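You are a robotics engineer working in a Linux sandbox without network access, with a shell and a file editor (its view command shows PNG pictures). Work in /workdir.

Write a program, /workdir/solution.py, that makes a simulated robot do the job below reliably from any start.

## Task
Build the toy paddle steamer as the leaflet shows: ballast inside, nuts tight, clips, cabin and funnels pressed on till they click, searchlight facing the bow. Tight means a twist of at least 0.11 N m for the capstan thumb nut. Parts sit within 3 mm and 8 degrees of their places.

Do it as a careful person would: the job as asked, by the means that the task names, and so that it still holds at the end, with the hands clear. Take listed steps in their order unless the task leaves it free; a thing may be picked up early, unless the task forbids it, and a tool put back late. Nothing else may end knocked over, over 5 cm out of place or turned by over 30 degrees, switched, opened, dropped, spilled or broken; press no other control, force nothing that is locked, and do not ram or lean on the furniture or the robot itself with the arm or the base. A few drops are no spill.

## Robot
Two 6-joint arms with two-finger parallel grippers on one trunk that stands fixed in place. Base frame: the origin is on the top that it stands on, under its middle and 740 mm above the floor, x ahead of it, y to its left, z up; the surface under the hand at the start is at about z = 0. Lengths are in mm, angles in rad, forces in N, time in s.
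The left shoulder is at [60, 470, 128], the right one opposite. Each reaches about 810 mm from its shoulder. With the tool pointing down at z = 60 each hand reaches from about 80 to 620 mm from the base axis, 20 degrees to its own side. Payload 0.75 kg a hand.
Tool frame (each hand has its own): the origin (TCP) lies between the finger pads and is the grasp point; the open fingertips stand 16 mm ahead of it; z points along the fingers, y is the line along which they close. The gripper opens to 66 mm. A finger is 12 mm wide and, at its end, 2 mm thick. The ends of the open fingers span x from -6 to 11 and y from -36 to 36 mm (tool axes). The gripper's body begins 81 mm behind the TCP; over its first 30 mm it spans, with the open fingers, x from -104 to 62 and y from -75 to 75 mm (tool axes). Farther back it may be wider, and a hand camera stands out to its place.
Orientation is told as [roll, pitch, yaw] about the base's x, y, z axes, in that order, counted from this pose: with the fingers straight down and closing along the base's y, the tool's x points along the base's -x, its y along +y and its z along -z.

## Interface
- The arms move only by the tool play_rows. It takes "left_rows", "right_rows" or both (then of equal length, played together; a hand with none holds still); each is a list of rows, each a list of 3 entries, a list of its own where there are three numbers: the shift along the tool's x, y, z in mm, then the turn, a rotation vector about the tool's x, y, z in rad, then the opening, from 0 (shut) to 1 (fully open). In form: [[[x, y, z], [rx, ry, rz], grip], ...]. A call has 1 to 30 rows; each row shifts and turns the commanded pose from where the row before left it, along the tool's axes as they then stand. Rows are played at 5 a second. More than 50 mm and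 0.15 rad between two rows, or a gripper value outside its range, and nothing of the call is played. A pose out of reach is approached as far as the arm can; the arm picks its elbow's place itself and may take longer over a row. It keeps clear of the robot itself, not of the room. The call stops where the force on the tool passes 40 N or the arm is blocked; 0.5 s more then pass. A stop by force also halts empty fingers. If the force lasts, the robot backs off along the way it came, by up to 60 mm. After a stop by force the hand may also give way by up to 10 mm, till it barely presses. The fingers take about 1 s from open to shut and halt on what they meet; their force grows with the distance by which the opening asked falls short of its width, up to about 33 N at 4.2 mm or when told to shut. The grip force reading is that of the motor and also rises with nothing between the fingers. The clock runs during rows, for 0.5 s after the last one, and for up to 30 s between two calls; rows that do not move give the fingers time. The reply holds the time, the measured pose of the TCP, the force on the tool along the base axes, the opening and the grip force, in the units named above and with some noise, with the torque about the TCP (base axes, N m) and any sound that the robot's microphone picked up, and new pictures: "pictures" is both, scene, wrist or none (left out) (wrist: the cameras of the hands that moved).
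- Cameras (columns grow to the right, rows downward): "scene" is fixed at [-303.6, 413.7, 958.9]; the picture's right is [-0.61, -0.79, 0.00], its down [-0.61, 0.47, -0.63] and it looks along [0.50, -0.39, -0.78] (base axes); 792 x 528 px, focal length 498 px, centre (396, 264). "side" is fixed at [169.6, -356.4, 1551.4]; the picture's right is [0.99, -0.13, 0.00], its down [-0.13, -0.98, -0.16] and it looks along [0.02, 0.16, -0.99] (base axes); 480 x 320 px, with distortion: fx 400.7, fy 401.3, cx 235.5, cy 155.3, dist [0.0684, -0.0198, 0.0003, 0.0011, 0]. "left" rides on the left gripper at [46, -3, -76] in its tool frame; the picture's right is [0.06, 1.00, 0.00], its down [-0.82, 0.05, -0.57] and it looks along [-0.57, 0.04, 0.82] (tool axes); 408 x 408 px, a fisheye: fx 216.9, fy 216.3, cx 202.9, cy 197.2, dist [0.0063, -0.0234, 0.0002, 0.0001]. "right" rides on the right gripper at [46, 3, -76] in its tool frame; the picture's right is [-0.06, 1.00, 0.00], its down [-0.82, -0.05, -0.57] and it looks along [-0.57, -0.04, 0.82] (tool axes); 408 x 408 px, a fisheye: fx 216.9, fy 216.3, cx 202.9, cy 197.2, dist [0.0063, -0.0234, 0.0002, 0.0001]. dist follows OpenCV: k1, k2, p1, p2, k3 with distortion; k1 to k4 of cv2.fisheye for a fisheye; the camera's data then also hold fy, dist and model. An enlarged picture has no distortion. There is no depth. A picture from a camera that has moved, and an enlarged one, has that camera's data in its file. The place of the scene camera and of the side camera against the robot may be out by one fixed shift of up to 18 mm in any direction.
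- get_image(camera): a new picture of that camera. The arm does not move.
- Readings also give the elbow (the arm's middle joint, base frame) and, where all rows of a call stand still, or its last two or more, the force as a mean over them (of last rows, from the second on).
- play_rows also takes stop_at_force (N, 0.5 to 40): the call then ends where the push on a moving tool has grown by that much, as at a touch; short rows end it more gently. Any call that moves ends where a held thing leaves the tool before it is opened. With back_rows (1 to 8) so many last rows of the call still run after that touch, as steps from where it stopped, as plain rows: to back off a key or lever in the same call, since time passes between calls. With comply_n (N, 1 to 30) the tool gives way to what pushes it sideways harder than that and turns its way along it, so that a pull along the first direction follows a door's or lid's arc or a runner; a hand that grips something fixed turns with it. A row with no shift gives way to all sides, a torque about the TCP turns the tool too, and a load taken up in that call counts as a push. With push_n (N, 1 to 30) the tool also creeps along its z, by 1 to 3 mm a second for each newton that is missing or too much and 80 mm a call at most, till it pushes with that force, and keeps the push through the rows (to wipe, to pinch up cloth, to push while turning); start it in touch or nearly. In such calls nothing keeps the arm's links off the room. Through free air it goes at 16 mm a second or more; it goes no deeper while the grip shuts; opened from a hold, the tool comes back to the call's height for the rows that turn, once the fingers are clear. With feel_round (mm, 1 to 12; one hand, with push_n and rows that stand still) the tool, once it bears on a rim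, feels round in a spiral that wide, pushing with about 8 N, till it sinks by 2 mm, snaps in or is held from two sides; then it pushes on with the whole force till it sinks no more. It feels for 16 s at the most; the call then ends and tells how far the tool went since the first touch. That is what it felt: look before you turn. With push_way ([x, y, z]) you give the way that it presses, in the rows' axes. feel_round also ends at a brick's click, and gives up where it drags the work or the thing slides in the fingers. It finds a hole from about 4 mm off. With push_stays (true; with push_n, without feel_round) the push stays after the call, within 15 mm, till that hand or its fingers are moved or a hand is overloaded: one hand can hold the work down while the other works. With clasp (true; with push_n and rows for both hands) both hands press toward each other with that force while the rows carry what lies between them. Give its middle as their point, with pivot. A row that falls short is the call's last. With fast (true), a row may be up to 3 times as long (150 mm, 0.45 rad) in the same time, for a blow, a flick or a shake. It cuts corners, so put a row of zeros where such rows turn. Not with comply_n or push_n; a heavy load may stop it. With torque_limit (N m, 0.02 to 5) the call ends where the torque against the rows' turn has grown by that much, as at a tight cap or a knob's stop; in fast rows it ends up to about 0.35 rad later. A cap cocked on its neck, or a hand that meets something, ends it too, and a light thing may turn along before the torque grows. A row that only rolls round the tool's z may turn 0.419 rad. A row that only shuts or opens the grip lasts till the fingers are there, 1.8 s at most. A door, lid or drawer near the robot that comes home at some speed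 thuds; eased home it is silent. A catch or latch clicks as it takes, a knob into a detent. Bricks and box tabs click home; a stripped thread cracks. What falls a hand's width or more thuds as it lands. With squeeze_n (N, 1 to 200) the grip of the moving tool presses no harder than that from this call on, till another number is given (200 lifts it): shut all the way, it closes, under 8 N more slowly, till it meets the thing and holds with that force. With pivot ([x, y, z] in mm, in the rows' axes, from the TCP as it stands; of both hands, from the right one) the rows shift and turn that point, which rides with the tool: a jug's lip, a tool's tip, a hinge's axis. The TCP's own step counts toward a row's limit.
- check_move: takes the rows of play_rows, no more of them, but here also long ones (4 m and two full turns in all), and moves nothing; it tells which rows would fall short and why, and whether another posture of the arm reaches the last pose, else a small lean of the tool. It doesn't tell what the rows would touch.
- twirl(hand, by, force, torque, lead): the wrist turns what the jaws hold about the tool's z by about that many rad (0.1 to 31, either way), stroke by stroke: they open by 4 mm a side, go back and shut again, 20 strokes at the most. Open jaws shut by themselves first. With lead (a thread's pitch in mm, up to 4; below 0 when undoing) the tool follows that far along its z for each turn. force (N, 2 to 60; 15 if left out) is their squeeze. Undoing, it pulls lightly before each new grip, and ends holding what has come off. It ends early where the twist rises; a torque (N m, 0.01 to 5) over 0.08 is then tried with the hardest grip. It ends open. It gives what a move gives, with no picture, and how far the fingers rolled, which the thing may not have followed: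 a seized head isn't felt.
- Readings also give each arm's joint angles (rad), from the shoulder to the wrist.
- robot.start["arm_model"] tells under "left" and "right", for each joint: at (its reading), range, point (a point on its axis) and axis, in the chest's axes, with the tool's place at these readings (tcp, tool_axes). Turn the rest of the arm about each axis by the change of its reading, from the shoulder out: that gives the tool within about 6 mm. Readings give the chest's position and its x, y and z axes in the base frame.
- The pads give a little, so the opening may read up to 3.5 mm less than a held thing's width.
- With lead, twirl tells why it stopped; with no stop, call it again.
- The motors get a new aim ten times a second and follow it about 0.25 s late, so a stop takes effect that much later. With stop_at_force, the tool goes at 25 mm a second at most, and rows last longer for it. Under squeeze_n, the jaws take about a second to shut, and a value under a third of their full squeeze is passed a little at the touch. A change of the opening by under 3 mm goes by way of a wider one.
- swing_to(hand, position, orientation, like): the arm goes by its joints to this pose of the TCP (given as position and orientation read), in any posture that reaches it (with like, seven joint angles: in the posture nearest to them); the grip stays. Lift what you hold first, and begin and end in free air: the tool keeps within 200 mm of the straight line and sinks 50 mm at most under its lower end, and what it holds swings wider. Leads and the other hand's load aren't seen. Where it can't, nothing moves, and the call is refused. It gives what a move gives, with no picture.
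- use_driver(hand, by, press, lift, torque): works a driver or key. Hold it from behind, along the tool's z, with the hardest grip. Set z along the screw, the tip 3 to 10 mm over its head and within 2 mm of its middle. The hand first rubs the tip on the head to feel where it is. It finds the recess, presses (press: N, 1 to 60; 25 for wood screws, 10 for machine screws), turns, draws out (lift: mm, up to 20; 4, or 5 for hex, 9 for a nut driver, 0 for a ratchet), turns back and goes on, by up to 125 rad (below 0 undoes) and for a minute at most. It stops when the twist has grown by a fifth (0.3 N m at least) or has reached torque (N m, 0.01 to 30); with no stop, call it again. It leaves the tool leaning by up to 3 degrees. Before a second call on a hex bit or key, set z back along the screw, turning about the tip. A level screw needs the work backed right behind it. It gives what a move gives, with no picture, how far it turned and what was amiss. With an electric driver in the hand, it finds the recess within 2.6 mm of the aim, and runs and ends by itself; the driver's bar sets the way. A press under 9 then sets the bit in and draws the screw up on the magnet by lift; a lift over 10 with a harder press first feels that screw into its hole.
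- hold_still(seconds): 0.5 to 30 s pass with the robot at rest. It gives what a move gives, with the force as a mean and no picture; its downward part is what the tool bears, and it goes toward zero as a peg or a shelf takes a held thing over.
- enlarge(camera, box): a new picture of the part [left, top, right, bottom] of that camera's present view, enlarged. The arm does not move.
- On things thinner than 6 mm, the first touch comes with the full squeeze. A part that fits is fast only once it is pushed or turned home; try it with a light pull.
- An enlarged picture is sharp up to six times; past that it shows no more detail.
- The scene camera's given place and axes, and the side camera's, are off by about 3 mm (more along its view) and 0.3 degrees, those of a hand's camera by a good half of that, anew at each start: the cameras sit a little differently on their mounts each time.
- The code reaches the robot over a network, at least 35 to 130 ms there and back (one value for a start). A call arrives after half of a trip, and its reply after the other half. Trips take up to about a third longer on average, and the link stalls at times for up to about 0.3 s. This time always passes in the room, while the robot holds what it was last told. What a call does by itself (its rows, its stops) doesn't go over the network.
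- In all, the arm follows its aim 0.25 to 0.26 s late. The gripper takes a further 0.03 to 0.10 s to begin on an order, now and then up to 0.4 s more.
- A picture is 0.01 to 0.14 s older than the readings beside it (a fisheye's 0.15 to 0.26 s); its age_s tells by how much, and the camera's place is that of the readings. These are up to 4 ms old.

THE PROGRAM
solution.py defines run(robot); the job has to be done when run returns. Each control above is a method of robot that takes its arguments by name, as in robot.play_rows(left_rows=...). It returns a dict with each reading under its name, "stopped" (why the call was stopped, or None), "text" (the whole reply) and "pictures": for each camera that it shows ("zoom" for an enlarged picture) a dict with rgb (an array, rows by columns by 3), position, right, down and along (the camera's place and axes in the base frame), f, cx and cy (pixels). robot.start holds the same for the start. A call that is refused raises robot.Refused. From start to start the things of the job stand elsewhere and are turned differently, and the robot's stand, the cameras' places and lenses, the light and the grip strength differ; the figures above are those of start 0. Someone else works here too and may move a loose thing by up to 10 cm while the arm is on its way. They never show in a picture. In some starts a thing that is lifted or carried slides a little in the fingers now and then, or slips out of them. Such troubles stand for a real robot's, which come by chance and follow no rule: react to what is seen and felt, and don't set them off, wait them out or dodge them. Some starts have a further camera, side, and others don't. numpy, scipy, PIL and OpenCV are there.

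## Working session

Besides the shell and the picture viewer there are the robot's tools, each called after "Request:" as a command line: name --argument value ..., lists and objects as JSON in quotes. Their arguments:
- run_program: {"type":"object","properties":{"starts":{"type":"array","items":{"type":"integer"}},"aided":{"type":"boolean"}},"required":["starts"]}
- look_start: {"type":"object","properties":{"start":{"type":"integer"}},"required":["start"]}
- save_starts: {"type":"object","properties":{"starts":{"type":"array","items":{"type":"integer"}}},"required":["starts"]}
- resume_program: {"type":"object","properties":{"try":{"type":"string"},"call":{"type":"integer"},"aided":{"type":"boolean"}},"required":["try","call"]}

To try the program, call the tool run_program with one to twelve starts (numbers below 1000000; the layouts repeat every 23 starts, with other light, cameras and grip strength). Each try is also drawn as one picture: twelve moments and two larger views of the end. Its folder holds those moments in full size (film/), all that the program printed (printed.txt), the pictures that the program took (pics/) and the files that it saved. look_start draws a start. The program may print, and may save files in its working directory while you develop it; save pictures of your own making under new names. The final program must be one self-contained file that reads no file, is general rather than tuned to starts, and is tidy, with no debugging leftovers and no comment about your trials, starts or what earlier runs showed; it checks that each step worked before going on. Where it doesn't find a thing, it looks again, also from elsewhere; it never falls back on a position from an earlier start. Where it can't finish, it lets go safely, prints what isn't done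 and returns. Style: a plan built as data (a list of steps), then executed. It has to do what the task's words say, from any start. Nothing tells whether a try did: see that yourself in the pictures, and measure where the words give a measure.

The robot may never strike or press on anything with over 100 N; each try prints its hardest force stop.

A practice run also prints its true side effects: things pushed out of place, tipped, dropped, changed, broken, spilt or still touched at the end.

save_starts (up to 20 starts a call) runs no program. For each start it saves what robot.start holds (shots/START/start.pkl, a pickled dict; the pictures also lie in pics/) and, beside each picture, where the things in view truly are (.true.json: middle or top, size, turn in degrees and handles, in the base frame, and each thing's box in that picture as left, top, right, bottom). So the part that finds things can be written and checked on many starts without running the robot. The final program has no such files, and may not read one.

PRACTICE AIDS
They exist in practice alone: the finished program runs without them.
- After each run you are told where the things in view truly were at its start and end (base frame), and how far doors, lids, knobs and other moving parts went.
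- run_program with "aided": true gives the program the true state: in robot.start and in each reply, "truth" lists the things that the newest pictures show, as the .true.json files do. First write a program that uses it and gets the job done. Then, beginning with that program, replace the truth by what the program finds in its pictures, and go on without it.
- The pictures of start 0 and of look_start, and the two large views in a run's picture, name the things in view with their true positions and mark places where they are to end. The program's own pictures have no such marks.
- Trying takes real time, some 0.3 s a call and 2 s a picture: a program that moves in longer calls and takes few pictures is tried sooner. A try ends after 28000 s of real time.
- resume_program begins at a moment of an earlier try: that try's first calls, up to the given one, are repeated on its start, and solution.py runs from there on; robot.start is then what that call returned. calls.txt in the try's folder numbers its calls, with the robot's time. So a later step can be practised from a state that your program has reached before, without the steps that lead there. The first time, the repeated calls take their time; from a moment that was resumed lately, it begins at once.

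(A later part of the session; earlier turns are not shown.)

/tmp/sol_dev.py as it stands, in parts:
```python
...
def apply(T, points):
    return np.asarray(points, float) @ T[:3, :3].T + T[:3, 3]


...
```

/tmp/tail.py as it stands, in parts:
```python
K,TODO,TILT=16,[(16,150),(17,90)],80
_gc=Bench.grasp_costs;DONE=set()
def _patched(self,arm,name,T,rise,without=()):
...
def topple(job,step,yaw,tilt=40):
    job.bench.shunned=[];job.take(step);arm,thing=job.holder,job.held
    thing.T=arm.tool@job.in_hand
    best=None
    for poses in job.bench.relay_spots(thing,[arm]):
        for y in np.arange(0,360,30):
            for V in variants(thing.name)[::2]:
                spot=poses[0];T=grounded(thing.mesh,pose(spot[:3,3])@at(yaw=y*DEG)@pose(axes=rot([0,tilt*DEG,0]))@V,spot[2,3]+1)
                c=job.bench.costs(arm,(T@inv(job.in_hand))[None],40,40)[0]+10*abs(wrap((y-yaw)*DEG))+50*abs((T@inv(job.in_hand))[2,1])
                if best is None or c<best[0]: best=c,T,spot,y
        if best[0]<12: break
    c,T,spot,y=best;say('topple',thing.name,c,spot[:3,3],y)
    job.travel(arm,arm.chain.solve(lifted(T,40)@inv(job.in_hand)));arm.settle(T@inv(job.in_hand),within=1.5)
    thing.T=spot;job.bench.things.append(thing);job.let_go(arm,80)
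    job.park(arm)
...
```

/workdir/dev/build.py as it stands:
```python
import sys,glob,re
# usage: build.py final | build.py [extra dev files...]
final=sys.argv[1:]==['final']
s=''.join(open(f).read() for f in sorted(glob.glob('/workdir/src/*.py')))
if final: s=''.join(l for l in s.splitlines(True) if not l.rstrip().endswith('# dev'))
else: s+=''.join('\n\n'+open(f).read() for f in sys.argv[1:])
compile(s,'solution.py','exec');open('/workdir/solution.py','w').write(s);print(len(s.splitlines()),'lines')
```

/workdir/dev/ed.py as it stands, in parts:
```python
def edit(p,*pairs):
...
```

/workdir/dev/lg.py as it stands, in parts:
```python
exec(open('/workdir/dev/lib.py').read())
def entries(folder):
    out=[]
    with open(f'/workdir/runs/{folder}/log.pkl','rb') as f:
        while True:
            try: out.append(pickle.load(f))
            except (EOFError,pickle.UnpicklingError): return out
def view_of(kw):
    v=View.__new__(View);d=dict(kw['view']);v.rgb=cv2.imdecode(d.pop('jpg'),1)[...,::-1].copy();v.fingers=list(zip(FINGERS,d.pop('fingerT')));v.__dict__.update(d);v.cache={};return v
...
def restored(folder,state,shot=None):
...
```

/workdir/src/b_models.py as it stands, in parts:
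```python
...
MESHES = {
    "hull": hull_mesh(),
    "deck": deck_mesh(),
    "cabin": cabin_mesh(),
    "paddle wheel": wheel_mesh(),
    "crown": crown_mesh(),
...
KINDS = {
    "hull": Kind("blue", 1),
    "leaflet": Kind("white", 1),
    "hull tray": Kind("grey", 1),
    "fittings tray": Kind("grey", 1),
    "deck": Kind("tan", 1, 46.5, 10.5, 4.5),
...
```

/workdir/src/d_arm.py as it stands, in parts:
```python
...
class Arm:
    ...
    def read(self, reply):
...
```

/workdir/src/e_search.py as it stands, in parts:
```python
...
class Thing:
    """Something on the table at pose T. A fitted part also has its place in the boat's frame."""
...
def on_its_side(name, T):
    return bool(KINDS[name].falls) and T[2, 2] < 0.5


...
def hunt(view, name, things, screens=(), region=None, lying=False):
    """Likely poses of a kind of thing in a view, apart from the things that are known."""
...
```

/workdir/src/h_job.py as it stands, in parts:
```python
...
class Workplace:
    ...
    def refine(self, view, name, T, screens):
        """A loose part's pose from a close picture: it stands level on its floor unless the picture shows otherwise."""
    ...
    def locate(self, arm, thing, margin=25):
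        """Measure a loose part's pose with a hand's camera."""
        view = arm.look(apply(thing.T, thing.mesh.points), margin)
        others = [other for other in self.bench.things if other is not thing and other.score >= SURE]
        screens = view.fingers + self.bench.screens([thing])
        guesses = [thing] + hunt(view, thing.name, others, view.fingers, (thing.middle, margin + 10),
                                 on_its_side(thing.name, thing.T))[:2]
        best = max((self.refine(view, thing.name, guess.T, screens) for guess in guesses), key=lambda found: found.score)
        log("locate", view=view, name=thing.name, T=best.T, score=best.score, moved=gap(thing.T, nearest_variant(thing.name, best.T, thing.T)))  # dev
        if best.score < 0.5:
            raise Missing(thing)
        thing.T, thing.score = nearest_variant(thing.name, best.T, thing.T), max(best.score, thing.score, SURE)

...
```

```bash
cd /workdir; cat runs/043_start95/log.txt | grep -v " stroke \| boat \| nut name\| mouth \| trim \| ease " | cut -c1-170 | head -70
```

```text
#0 t0 c976 plan name=mast cost=0.02 lean=0.0 yaw=0.0 side=right at=[392.71,-409.99,3.73] relay=None
#1 t1480 c979 locate name=mast score=0.88 moved=[-3.3,0.94,0.48,0.0,-0.0,0.0]
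#2 t1485 c982 close name=mast score=0.93 moved=[0.93,-0.27,-0.13,0.0,-0.0,-0.06]
#3 t1488 c984 grip name=mast width=10.5 miss=[-0.04,-0.8,0.19,0.0,0.0,-0.0] shift=[-0.2,0.1,-0.5,0.0,0.0,0.0]
topple mast 1044.8761398079541 [ 420. -350.    4.] 300
   STOPPED play_rows stopped in row 7 (right hand): the force on the tool passed its limit at 40 N (the readings are from after the stop); the commanded pose is now the m
Traceback (most recent call last):
  File "solution.py", line 2644, in run
    try: f(robot)
         ~^^^^^^^
  File "solution.py", line 2684, in run
    if yaw is not None: topple(job,PLAN[k],yaw,TILT)
                        ~~~~~~^^^^^^^^^^^^^^^^^^^^^^
  File "solution.py", line 2676, in topple
    job.travel(arm,arm.chain.solve(lifted(T,40)@inv(job.in_hand)));arm.settle(T@inv(job.in_hand),within=1.5)
                                                                   ~~~~~~~~~~^^^^^^^^^^^^^^^^^^^^^^^^^^^^^^^
  File "solution.py", line 1035, in settle
    raise Trouble("the arm was stopped on its way")
<run_path>.Trouble: the arm was stopped on its way
```

```bash
cd /workdir && sed -i 's/^K,TODO,TILT=.*/K,TODO=16,[(16,150),(17,90)]/; s/topple(job,PLAN\[k\],yaw,TILT)/topple(job,PLAN[k],yaw,50 if k==16 else 62)/; s/spot\[2,3\]+1)/spot[2,3]+(1 if thing.name=="mast" else 8))/' /tmp/tail.py && sed -i "s/say('topple',thing.name,c,spot\[:3,3\],y)/say('topple',thing.name,c,spot[:3,3],y);assert c<150/" /tmp/tail.py && python3 dev/build.py dev/logs.py /tmp/tail.py
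```

```text
2686 lines
```

Request:
resume_program --try "031_start95" --call 976

```text
start 95: the program ran to its end; ended at 1678 s after 136 calls; force stops 0; side effects: boat searchlight is still touched; picture: runs/044_start95/film.png
truly, at the start (base frame, mm): toy boat hull middle [340.0, 12.0, 29.0], turned -90.0 degrees; ballast weight middle [461.0, 160.0, 8.0], turned 114.0 degrees; paddle wheel middle [303.0, 464.0, 33.0], turned -28.0 degrees; boat deck middle [424.0, 384.0, 15.0], turned -87.0 degrees; life ring middle [250.0, -217.0, 15.0], turned -90.0 degrees; life ring middle [250.0, -281.0, 15.0], turned -90.0 degrees; wheelhouse middle [434.0, -392.0, 18.0], turned 75.0 degrees; wheelhouse roof middle [659.0, -301.0, 11.0], turned -70.0 degrees; searchlight middle [76.0, -301.0, 16.0], turned -171.0 degrees; funnel crown middle [172.0, 28.0, 7.0], turned -159.0 degrees; funnel crown middle [186.0, -331.0, 7.0], turned 48.0 degrees; mast middle [390.0, -409.0, 56.0], turned -90.0 degrees; lookout basket middle [134.0, -247.0, 7.0], turned -45.0 degrees; pennant middle [493.0, -414.0, 13.0], turned 115.0 degrees; bearing clip middle [328.0, 219.0, 8.0], turned 179.0 degrees; bearing clip middle [217.0, 418.0, 12.0], turned -141.0 degrees
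truly, at the end (base frame, mm): toy boat hull middle [339.0, 22.0, 29.0], turned -88.0 degrees; paddle wheel middle [333.0, 157.0, 36.0], turned -88.0 degrees; boat deck middle [340.0, -17.0, 51.0], turned -87.0 degrees; life ring middle [301.0, 90.0, 48.0], turned 114.0 degrees; life ring middle [370.0, 94.0, 48.0], turned 92.0 degrees; wheelhouse middle [338.0, 40.0, 92.0], turned 2.0 degrees; wheelhouse roof middle [337.0, 40.0, 111.0], turned 91.0 degrees; searchlight middle [77.0, -298.0, 59.0], turned -171.0 degrees; funnel crown middle [358.0, -23.0, 151.0], turned 39.0 degrees; funnel crown middle [324.0, -25.0, 151.0], turned -170.0 degrees; mast middle [345.0, -124.0, 96.0], turned -104.0 degrees; lookout basket middle [134.0, -247.0, 7.0], turned -45.0 degrees; pennant middle [492.0, -415.0, 13.0], turned 115.0 degrees; bearing clip middle [380.0, 159.0, 40.0], turned -86.0 degrees; bearing clip middle [286.0, 155.0, 40.0], turned -87.0 degrees; capstan thumb nut middle [343.0, -76.0, 57.0], turned -27.0 degrees
FAILED AssertionError() (2675, 'topple')
cpu 20 mem 194
```

```bash
cd /workdir; cat runs/044_start95/log.txt | grep -v " stroke \| boat \| nut name\| mouth \| trim \| ease " | cut -c1-150 | head -70
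```

```text
#0 t0 c976 plan name=mast cost=0.02 lean=0.0 yaw=0.0 side=right at=[392.71,-409.99,3.73] relay=None
#1 t1480 c979 locate name=mast score=0.89 moved=[-3.46,0.71,0.39,0.0,-0.0,0.0]
#2 t1486 c983 close name=mast score=0.92 moved=[0.93,-0.01,-0.04,-0.0,-0.0,-0.1]
#3 t1496 c989 grip name=mast width=10.5 miss=[0.28,0.11,0.23,0.01,0.0,-0.0] shift=[0.1,-0.0,0.0,0.0,-0.0,0.0]
topple mast 0.40182292795221314 [ 420. -350.    4.] 150
== step 16 mast call 998 t 1522 cpu 2
#4 t1522 c998 plan name=mast cost=0.01 lean=0.0 yaw=15.0 side=right at=[420.0,-350.0,4.0] relay=None
#5 t1525 c1000 locate name=mast score=0.39 moved=[-18.67,14.5,3.35,0.15,-0.0,-0.0]
#6 t1525 c1000 trouble what=Missing('the mast is not where it was')
#7 t1527 c1002 inspect side=right point=[420.0,-350.0,0.0]
#8 t1533 c1018 inspect side=right point=[420.0,-350.0,0.0]
#9 t1542 c1034 inspect side=right point=[379.05,-324.05,0.0]
#10 t1542 c1034 plan name=mast cost=92.8 lean=-80.0 yaw=0.0 side=right at=[421.58,-348.86,9.35] relay=[423.23,-546.77,6.0]
#11 t1553 c1036 locate name=mast score=0.92 moved=[2.29,0.12,-0.45,-0.0,-0.0,0.0]
#12 t1558 c1039 close name=mast score=0.93 moved=[-0.54,-0.41,1.67,-0.0,-0.0,-0.0]
#13 t1561 c1041 grip name=mast width=10.4 miss=[-0.75,0.32,-0.4,0.0,0.0,0.0] shift=[0.49,-0.52,-0.31,-0.0,-0.0,-0.01]
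#14 t1568 c1044 held name=mast support=[0.96,0.96] seen=273 moved=[-1.44,-0.46,0.61,0.0,-0.0,0.0]
#15 t1572 c1046 down name=mast z=1.3
#16 t1578 c1049 plan name=mast cost=26.66 lean=-50.0 yaw=0.0 side=right at=[423.23,-546.77,6.0] relay=[520.0,-530.0,0.0]
#17 t1584 c1051 locate name=mast score=0.88 moved=[-0.48,-1.55,-0.27,0.01,-0.01,0.01]
#18 t1590 c1055 close name=mast score=0.88 moved=[-0.08,0.41,1.19,-0.0,0.0,-0.0]
#19 t1597 c1060 grip name=mast width=10.9 miss=[-0.24,-0.82,2.2,-0.01,0.0,0.02] shift=[-0.48,1.71,-0.08,0.0,0.0,-0.0]
#20 t1605 c1063 held name=mast support=[0.99,0.99] seen=279 moved=[1.43,-1.03,-0.55,0.0,0.02,-0.03]
#21 t1609 c1065 down name=mast z=1.45
#22 t1614 c1068 plan name=mast cost=0.02 lean=0.0 yaw=60.0 side=right at=[520.0,-530.0,0.0] relay=None
#23 t1619 c1070 locate name=mast score=0.83 moved=[-1.96,2.87,0.24,-0.0,-0.0,-0.0]
#24 t1627 c1075 close name=mast score=0.96 moved=[0.89,-0.1,1.16,0.0,-0.0,0.01]
#25 t1630 c1077 grip name=mast width=10.6 miss=[-0.02,-0.01,0.64,-0.0,-0.01,-0.0] shift=[0.11,0.01,-1.71,-0.0,0.01,0.0]
#27 t1636 c1081 held name=mast support=[0.98,0.98] seen=259 moved=[-0.05,-0.14,-0.47,0.0,-0.0,-0.0]
#29 t1640 c1084 held name=mast support=[0.98,0.98] seen=260 moved=[0.05,-0.38,-0.3,0.0,-0.0,-0.0]
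#32 t1657 c1096 held name=mast support=[0.98,0.98] seen=247 moved=[-0.64,0.13,0.15,0.0,-0.01,0.0]
#33 t1657 c1096 dip name=mast miss=[0.81,0.4,-10.3,-0.4,0.44,0.05] slid=0.67
#34 t1660 c1098 press newtons=2 left=0.75 force=[-1.01,-1.08,-0.5] heard=
#36 t1666 c1104 seat name=mast support=0.99 paint=0.76 across=0.72 along=0.71 turn=[0.41,-0.31,0.11]
#37 t1666 c1104 plan name=searchlight cost=4.31 lean=20.0 yaw=270.0 side=right at=[78.45,-302.98,-1.81] relay=None
#38 t1670 c1106 locate name=searchlight score=0.96 moved=[1.37,-0.47,0.76,0.01,0.01,-0.0]
#39 t1674 c1109 close name=searchlight score=1.0 moved=[0.29,-0.06,0.72,0.0,0.0,-0.0]
#40 t1677 c1111 grip name=searchlight width=20.1 miss=[0.48,0.05,-0.42,-0.0,0.0,0.0] shift=[0.0,-0.34,-0.42,0.0,-0.01,-0.0]
topple searchlight 227.73409611273652 [  80. -200.    0.] 90
Traceback (most recent call last):
  File "solution.py", line 2644, in run
    try: f(robot)
         ~^^^^^^^
  File "solution.py", line 2684, in run
    if yaw is not None: topple(job,PLAN[k],yaw,50 if k==16 else 62)
                        ~~~~~~^^^^^^^^^^^^^^^^^^^^^^^^^^^^^^^^^^^^^
  File "solution.py", line 2675, in topple
    c,T,spot,y=best;say('topple',thing.name,c,spot[:3,3],y);assert c<150
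                                                                   ^^^^^
AssertionError
```

```bash
cd /workdir && sed -i 's/^K,TODO=.*/K,TODO=16,[(17,90)]/; s/else 62)/else 80)/; s/"mast" else 8/"mast" else 22/; s/DONE=set()/DONE={"searchlight"}/' /tmp/tail.py && python3 dev/build.py dev/logs.py /tmp/tail.py
```

```text
2686 lines
```

Request:
resume_program --try "031_start95" --call 976

```text
start 95: the program ran to its end; ended at 1490 s after 9 calls; force stops 0; side effects: boat searchlight is still touched; picture: runs/045_start95/film.png
truly, at the start (base frame, mm): toy boat hull middle [340.0, 12.0, 29.0], turned -90.0 degrees; ballast weight middle [461.0, 160.0, 8.0], turned 114.0 degrees; paddle wheel middle [303.0, 464.0, 33.0], turned -28.0 degrees; boat deck middle [424.0, 384.0, 15.0], turned -87.0 degrees; life ring middle [250.0, -217.0, 15.0], turned -90.0 degrees; life ring middle [250.0, -281.0, 15.0], turned -90.0 degrees; wheelhouse middle [434.0, -392.0, 18.0], turned 75.0 degrees; wheelhouse roof middle [659.0, -301.0, 11.0], turned -70.0 degrees; searchlight middle [76.0, -301.0, 16.0], turned -171.0 degrees; funnel crown middle [172.0, 28.0, 7.0], turned -159.0 degrees; funnel crown middle [186.0, -331.0, 7.0], turned 48.0 degrees; mast middle [390.0, -409.0, 56.0], turned -90.0 degrees; lookout basket middle [134.0, -247.0, 7.0], turned -45.0 degrees; pennant middle [493.0, -414.0, 13.0], turned 115.0 degrees; bearing clip middle [328.0, 219.0, 8.0], turned 179.0 degrees; bearing clip middle [217.0, 418.0, 12.0], turned -141.0 degrees
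truly, at the end (base frame, mm): toy boat hull middle [339.0, 22.0, 29.0], turned -88.0 degrees; paddle wheel middle [333.0, 157.0, 36.0], turned -88.0 degrees; boat deck middle [340.0, -17.0, 51.0], turned -87.0 degrees; life ring middle [301.0, 90.0, 48.0], turned 114.0 degrees; life ring middle [370.0, 94.0, 48.0], turned 92.0 degrees; wheelhouse middle [338.0, 40.0, 92.0], turned 2.0 degrees; wheelhouse roof middle [337.0, 40.0, 111.0], turned 92.0 degrees; searchlight middle [76.0, -301.0, 56.0], turned -171.0 degrees; funnel crown middle [358.0, -23.0, 151.0], turned 39.0 degrees; funnel crown middle [324.0, -25.0, 151.0], turned -170.0 degrees; mast middle [389.0, -411.0, 56.0], turned -90.0 degrees; lookout basket middle [134.0, -247.0, 7.0], turned -45.0 degrees; pennant middle [492.0, -415.0, 13.0], turned 115.0 degrees; bearing clip middle [380.0, 159.0, 40.0], turned -86.0 degrees; bearing clip middle [286.0, 155.0, 40.0], turned -87.0 degrees; capstan thumb nut middle [343.0, -76.0, 57.0], turned -27.0 degrees
FAILED AssertionError() (2675, 'topple')
cpu 1 mem 150
```

```bash
cd /workdir; cat runs/045_start95/log.txt | grep -v " stroke \| boat \| nut name\| mouth \| trim \| ease " | cut -c1-150 | head -50
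```

```text
#0 t0 c976 plan name=searchlight cost=4.12 lean=20.0 yaw=270.0 side=right at=[78.45,-302.98,-1.81] relay=None
#1 t1482 c979 locate name=searchlight score=0.96 moved=[1.65,-0.46,0.85,0.01,0.01,0.0]
#2 t1485 c982 close name=searchlight score=1.0 moved=[-0.25,-0.26,0.72,-0.0,0.0,-0.01]
#3 t1488 c984 grip name=searchlight width=20.4 miss=[-0.75,0.11,-0.11,0.0,-0.0,-0.0] shift=[0.0,-0.2,-0.2,-0.0,-0.0,-0.0]
topple searchlight 839.9399908216209 [  80. -200.    0.] 60
Traceback (most recent call last):
  File "solution.py", line 2644, in run
    try: f(robot)
         ~^^^^^^^
  File "solution.py", line 2684, in run
    if yaw is not None: topple(job,PLAN[k],yaw,50 if k==16 else 80)
                        ~~~~~~^^^^^^^^^^^^^^^^^^^^^^^^^^^^^^^^^^^^^
  File "solution.py", line 2675, in topple
    c,T,spot,y=best;say('topple',thing.name,c,spot[:3,3],y);assert c<150
                                                                   ^^^^^
AssertionError
```

```bash
cd /workdir && sed -i 's/for V in variants(thing.name)\[::2\]/for V in variants("nut")[::2]/' /tmp/tail.py && python3 dev/build.py dev/logs.py /tmp/tail.py
```

```text
2686 lines
```

Request:
resume_program --try "031_start95" --call 976

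```text
start 95: the program ran to its end; ended at 2168 s after 362 calls; force stops 0; side effects: none; picture: runs/046_start95/film.png
truly, at the start (base frame, mm): toy boat hull middle [340.0, 12.0, 29.0], turned -90.0 degrees; ballast weight middle [461.0, 160.0, 8.0], turned 114.0 degrees; paddle wheel middle [303.0, 464.0, 33.0], turned -28.0 degrees; boat deck middle [424.0, 384.0, 15.0], turned -87.0 degrees; life ring middle [250.0, -217.0, 15.0], turned -90.0 degrees; life ring middle [250.0, -281.0, 15.0], turned -90.0 degrees; wheelhouse middle [434.0, -392.0, 18.0], turned 75.0 degrees; wheelhouse roof middle [659.0, -301.0, 11.0], turned -70.0 degrees; searchlight middle [76.0, -301.0, 16.0], turned -171.0 degrees; funnel crown middle [172.0, 28.0, 7.0], turned -159.0 degrees; funnel crown middle [186.0, -331.0, 7.0], turned 48.0 degrees; mast middle [390.0, -409.0, 56.0], turned -90.0 degrees; lookout basket middle [134.0, -247.0, 7.0], turned -45.0 degrees; pennant middle [493.0, -414.0, 13.0], turned 115.0 degrees; bearing clip middle [328.0, 219.0, 8.0], turned 179.0 degrees; bearing clip middle [217.0, 418.0, 12.0], turned -141.0 degrees
truly, at the end (base frame, mm): toy boat hull middle [339.0, 22.0, 29.0], turned -88.0 degrees; paddle wheel middle [333.0, 157.0, 36.0], turned -88.0 degrees; boat deck middle [341.0, -17.0, 51.0], turned -87.0 degrees; life ring middle [301.0, 90.0, 48.0], turned 114.0 degrees; life ring middle [370.0, 94.0, 48.0], turned 92.0 degrees; wheelhouse middle [339.0, 40.0, 92.0], turned 2.0 degrees; wheelhouse roof middle [339.0, 40.0, 111.0], turned 92.0 degrees; searchlight middle [339.0, 40.0, 127.0], turned -88.0 degrees; funnel crown middle [358.0, -23.0, 151.0], turned 38.0 degrees; funnel crown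 middle [324.0, -24.0, 151.0], turned -170.0 degrees; mast middle [389.0, -411.0, 56.0], turned -90.0 degrees; lookout basket middle [134.0, -247.0, 7.0], turned -45.0 degrees; pennant middle [492.0, -415.0, 13.0], turned 115.0 degrees; bearing clip middle [381.0, 159.0, 40.0], turned -86.0 degrees; bearing clip middle [287.0, 155.0, 40.0], turned -87.0 degrees; capstan thumb nut middle [343.0, -76.0, 57.0], turned -27.0 degrees
cpu 127 mem 201
```

```bash
cd /workdir; cat runs/046_start95/log.txt | grep -v " stroke \| boat \| nut name\| mouth \| trim \| ease " | cut -c1-150 | head -50
```

```text
#0 t0 c976 plan name=searchlight cost=4.12 lean=20.0 yaw=270.0 side=right at=[78.45,-302.98,-1.81] relay=None
#1 t1482 c979 locate name=searchlight score=0.96 moved=[1.6,-0.86,0.66,0.01,0.01,0.0]
#2 t1486 c982 close name=searchlight score=1.0 moved=[-0.27,0.21,0.81,-0.0,0.0,-0.0]
#3 t1488 c984 grip name=searchlight width=20.3 miss=[0.7,-0.11,0.07,-0.0,-0.0,-0.0] shift=[0.21,0.71,0.11,0.0,0.0,-0.0]
topple searchlight 6.906275549747672 [  80. -200.    0.] 60
== step 17 searchlight call 993 t 1513 cpu 1
#4 t1513 c993 plan name=searchlight cost=2.17 lean=-20.0 yaw=180.0 side=right at=[80.0,-200.0,0.0] relay=None
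#5 t1520 c995 locate name=searchlight score=0.69 moved=[5.39,40.35,6.36,0.46,0.08,1.9]
#6 t1520 c995 plan name=searchlight cost=9.66 lean=-20.0 yaw=180.0 side=right at=[85.39,-159.65,6.36] relay=None
#7 t1528 c998 locate name=searchlight score=0.64 moved=[2.38,-1.91,-6.48,-0.5,0.05,-2.53]
#8 t1528 c998 plan name=searchlight cost=2.1 lean=-20.0 yaw=180.0 side=right at=[87.77,-161.56,-0.13] relay=None
#9 t1536 c1001 locate name=searchlight score=0.58 moved=[-1.57,1.99,-0.78,0.03,0.03,-0.27]
#10 t1536 c1001 plan name=searchlight cost=2.08 lean=-20.0 yaw=180.0 side=right at=[86.2,-159.57,-0.9] relay=None
#11 t1538 c1003 locate name=searchlight score=0.71 moved=[-0.65,2.88,5.86,0.42,-0.17,2.01]
#12 t1538 c1003 trouble what=Trouble('a pose is out of reach')
#13 t1541 c1005 plan name=searchlight cost=6.84 lean=20.0 yaw=270.0 side=right at=[85.55,-156.69,4.96] relay=None
#14 t1547 c1007 locate name=searchlight score=0.7 moved=[0.24,-2.18,-4.25,-0.39,0.4,-2.94]
#15 t1547 c1007 plan name=searchlight cost=2.04 lean=-20.0 yaw=0.0 side=left at=[85.78,-158.87,0.71] relay=None
#16 t1559 c1011 locate name=searchlight score=0.67 moved=[1.12,-1.96,7.7,-0.25,0.09,0.26]
#17 t1559 c1011 plan name=searchlight cost=0.81 lean=-10.0 yaw=0.0 side=left at=[86.9,-160.84,8.4] relay=None
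#18 t1561 c1013 locate name=searchlight score=0.63 moved=[0.6,0.88,-6.89,0.27,0.04,0.82]
#19 t1561 c1013 plan name=searchlight cost=4.24 lean=20.0 yaw=270.0 side=right at=[87.5,-159.96,1.51] relay=None
#20 t1577 c1017 locate name=searchlight score=0.68 moved=[2.23,-1.45,-3.44,-0.0,0.02,0.1]
#21 t1582 c1021 close name=searchlight score=0.67 moved=[-0.03,0.83,0.33,-0.0,-0.0,-0.21]
#22 t1589 c1025 grip name=searchlight width=17.2 miss=[-0.4,1.27,0.63,-0.0,0.0,0.0] shift=[0.4,0.01,0.01,-0.0,0.0,0.0]
#24 t1596 c1029 held name=searchlight support=[0.76,0.76] seen=179 moved=[1.92,-1.36,-0.29,-0.09,0.12,0.17]
#26 t1600 c1032 held name=searchlight support=[0.77,0.77] seen=182 moved=[0.02,0.17,-0.24,0.0,0.0,-0.01]
#29 t1618 c1044 held name=searchlight support=[0.79,0.79] seen=177 moved=[0.25,0.07,0.1,0.0,0.0,-0.01]
#30 t1618 c1044 dip name=searchlight miss=[-1.41,-0.68,-0.14,0.67,0.29,0.81] slid=0.28
#31 t1622 c1046 held name=searchlight support=[0.79,0.79] seen=177 moved=[-0.08,0.07,-0.08,-0.0,-0.0,0.01]
#32 t1622 c1046 dip name=searchlight miss=[-1.99,-0.6,-0.1,0.5,0.23,-0.27] slid=0.13
#33 t1629 c1049 held name=searchlight support=[0.77,0.77] seen=177 moved=[-0.32,-0.16,0.59,-0.02,-0.0,0.04]
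#34 t1629 c1049 dip name=searchlight miss=[-1.82,1.14,-0.78,-0.11,0.24,-3.36] slid=0.69
#36 t1635 c1054 held name=searchlight support=[0.75,0.75] seen=186 moved=[0.13,0.11,-0.15,-0.0,-0.01,-0.06]
#38 t1640 c1058 held name=searchlight support=[0.76,0.76] seen=185 moved=[-0.08,0.12,0.15,0.03,0.0,-0.08]
#41 t1651 c1066 held name=searchlight support=[0.8,0.8] seen=181 moved=[-0.04,-0.03,0.1,-0.0,0.01,0.07]
#42 t1651 c1066 dip name=searchlight miss=[1.19,-0.4,-1.04,2.13,0.42,-4.11] slid=0.11
#43 t1656 c1068 held name=searchlight support=[0.82,0.82] seen=175 moved=[0.38,0.15,-0.26,-0.01,-0.01,0.06]
#44 t1656 c1068 dip name=searchlight miss=[0.19,-1.03,-0.78,2.37,0.79,-7.42] slid=0.48
#45 t1663 c1071 held name=searchlight support=[0.78,0.78] seen=176 moved=[-0.34,-0.03,-0.25,0.01,0.0,-0.02]
#46 t1663 c1071 dip name=searchlight miss=[0.46,0.46,-0.74,2.37,0.78,-6.69] slid=0.42
#48 t1669 c1076 held name=searchlight support=[0.74,0.74] seen=187 moved=[0.09,-0.38,0.12,-0.02,-0.01,-0.02]
#50 t1674 c1080 held name=searchlight support=[0.78,0.78] seen=186 moved=[0.13,0.25,-0.66,-0.01,0.0,0.01]
#53 t1681 c1085 held name=searchlight support=[0.77,0.77] seen=185 moved=[0.35,-0.05,-0.48,-0.0,0.0,-0.0]
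#54 t1681 c1085 dip name=searchlight miss=[-2.11,0.18,0.24,-0.5,0.03,-0.12] slid=0.6
#55 t1686 c1087 held name=searchlight support=[0.77,0.77] seen=189 moved=[0.27,0.06,-0.31,-0.01,-0.01,0.01]
#56 t1686 c1087 dip name=searchlight miss=[-3.14,-0.09,0.32,-0.71,0.28,-0.89] slid=0.42
#57 t1693 c1090 held name=searchlight support=[0.77,0.77] seen=185 moved=[-0.23,0.1,-0.13,-0.01,-0.0,0.0]
#58 t1693 c1090 dip name=searchlight miss=[-3.52,0.23,2.1,-1.01,0.32,-1.51] slid=0.28
#59 t1706 c1108 findboat support=0.75 moved=[-3.44,-1.63,-0.26,-0.01,0.01,-0.01]
```

```bash
cd /workdir && python3 - <<'E'
import sys
sys.path.insert(0,'/workdir/dev'); from ed import edit
edit('src/h_job.py',
('''        guesses = [thing] + hunt(view, thing.name, others, view.fingers, (thing.middle, margin + 10),
                                 on_its_side(thing.name, thing.T))[:2]
''','''        guesses = [thing] + [guess for lying in {False, bool(KINDS[thing.name].falls)}
                             for guess in hunt(view, thing.name, others, view.fingers, (thing.middle, margin + 10), lying)[:2]]
'''))
E
cat > /tmp/t6.py <<'E'
exec(open('/workdir/dev/lg.py').read())
import time
job=restored('031_start91',7);R=collections.defaultdict(list)
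for f in ['/workdir/runs/046_start95']+sorted(glob.glob('/workdir/runs/031_start*'))+sorted(glob.glob('/workdir/runs/029_start*')):
    E=entries(os.path.basename(f))
    sc=[kw['things'] for t,kw in E if t=='scene']
    job.bench.things=[Thing(n,T,s) for n,T,s in sc[0] if n.endswith('tray')] if sc else []
    for i,(tag,kw) in enumerate(E):
        if tag=='locate' and KINDS[kw['name']].falls:
            v=view_of(kw);n=kw['name'];t=time.time();mid=apply(kw['T'],MESHES[n].middle)
            up=job.refine(v,n,kw['T'],v.fingers).score
            g=hunt(v,n,job.bench.things,v.fingers,(mid,35),True)[:2]
            ly=max([job.refine(v,n,x.T,v.fingers).score for x in g],default=0)
            R[n].append((up,ly,time.time()-t))
            if ly>up-0.1 and ly>.45: print(f[-11:],i,n,round(kw['score'],2),round(up,2),round(ly,2))
for n,r in R.items():
    r=np.array(r);print(n,len(r),np.percentile(r[:,0],[5,50]),np.percentile(r[:,1],[50,95]),r[:,2].mean())
E
python3 /tmp/t6.py
```

```text
046_start95 9 searchlight 0.58 0.59 0.52
046_start95 11 searchlight 0.71 0.58 0.6
046_start95 16 searchlight 0.67 0.55 0.54
046_start95 112 searchlight 0.63 0.67 0.77
046_start95 114 searchlight 0.49 0.51 0.81
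046_start95 122 searchlight 0.85 0.84 0.84
046_start95 124 searchlight 0.89 0.89 0.88
046_start95 126 searchlight 0.93 0.93 0.85
046_start95 132 searchlight 0.94 0.94 0.93
046_start95 134 searchlight 0.91 0.91 0.9
046_start95 140 searchlight 0.92 0.92 0.91
046_start95 142 searchlight 0.91 0.91 0.9
031_start91 246 nut 0.51 0.51 0.48
031_start91 292 nut 0.32 0.32 0.85
031_start91 373 nut 0.31 0.35 0.86
031_start91 417 nut 0.34 0.37 0.89
searchlight 59 [0.59 0.89] [0.52 0.9 ] 0.4409591666722702
nut 80 [0.35 0.9 ] [0.46 0.57] 0.31095383763313295
funnel 50 [0.83 0.89] [0.29 0.37] 0.1985856533050537
mast 28 [0.67 0.82] [0.23 0.32] 0.14126240355627878
```

```bash
cd /workdir; tar czf bak/src_047.tgz src dev; python3 dev/build.py dev/logs.py dev/run11.py; wc -l src/*.py solution.py; cat dev/run11.py; cat dev/st.py | head -50
```

```text
2660 lines
   211 src/a_geometry.py
   188 src/b_models.py
   379 src/c_vision.py
   356 src/d_arm.py
   134 src/e_search.py
   283 src/f_bench.py
    64 src/g_survey.py
   356 src/h_job.py
   580 src/i_build.py
    48 src/j_plan.py
  2660 solution.py
  5259 total
@guarded
def run(robot):
    pickle.dump(dict(robot.start),open('start.pkl','wb'));job=Builder(Counted(robot))
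    job.survey()
    say([(t.name,t.T[:2,3].round().tolist(),round(t.score,2)) for t in job.bench.things],job.bench.wanted())
    for k,step in enumerate(PLAN+LAST_LOOK):
        save_state(job,k);job.do(step)
    save_state(job,k+1);job.stand_clear();print('done; unheard',job.unheard,'snaps',job.robot.snaps,'pops',job.robot.pops)
# st.py RUN [starts] [step=k] : per-step summary of a run's logs
import sys,re,glob
run=sys.argv[1];only=[a[5:] for a in sys.argv if a.startswith('step=')];starts=[a for a in sys.argv[2:] if a.isdigit()]
files=[f'/workdir/runs/{run}_start{s}/log.txt' for s in starts] or sorted(glob.glob(f'/workdir/runs/{run}_start*/log.txt'))
rows={}
def num(l,k): return eval(re.search(k+r'=(\[.*?\]|\S+)',l).group(1))
for f in files:
    s=f.split('start')[1].split('/')[0];step=None
    for l in open(f):
        if l.startswith('=='): step=' '.join(l.split()[2:-6]);rows.setdefault(step,{})[s]=[];continue
        if step is None: continue
        o=rows[step][s];w=l.split()
        if l.startswith('   STOPPED'): o.append('STOP:'+l.split('): ')[-1][:22])
        if 'heard: ' in l and 'TEXT' in l: o.append(l.split('heard: ')[1].split(' play_rows')[0].strip().upper())
        if not l.startswith('#'): continue
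        if w[3]=='stud': m=num(l,'moved');o.append(f"st{num(l,'rating'):.1f}[{m[0]:.1f},{m[1]:.1f}]")
        if w[3]=='again': o.append('again:'+w[4][5:]+str(num(l,'newtons'))+'>'+str(num(l,'sprung')))
        if w[3]=='findboat': o.append('FB')
        if w[3]=='plan': o.append(re.search(r'side=(.)',l).group(1).upper()+f"{num(l,'cost'):.0f}/{num(l,'lean'):.0f}"+('' if 'relay=None' in l else '>'))
        if w[3]=='trim': m=num(l,'miss');o.append(f"|t{num(l,'tries')}:{(m[0]**2+m[1]**2)**.5:.1f}")
        if w[3]=='dip': m=num(l,'miss');o.append(f"({m[0]:.1f},{m[1]:.1f},{m[2]:.0f})")
        if w[3]=='ease': o.append(f"e{num(l,'left'):.1f}/{num(l,'astray'):.1f}")
        if w[3]=='press': o.append(f"p{num(l,'left'):.1f}")
        if w[3]=='seat': t=num(l,'turn');o.append(f"S[{num(l,'support'):.2f} {num(l,'across'):.1f} {num(l,'along'):.1f} {sum(x*x for x in t)**.5:.0f}]")
        if w[3]=='trouble': o.append('!'+l.split('what=')[1].strip()[:45])
        if w[3]=='tight': o.append('T'+str(num(l,'twists')[-5:]))
for step,r in rows.items():
    if only and step.split()[0] not in only[0].split(','): continue
    print(step)
    for s,o in r.items(): print(f'  {s:>3}',' '.join(o)[:330])
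```

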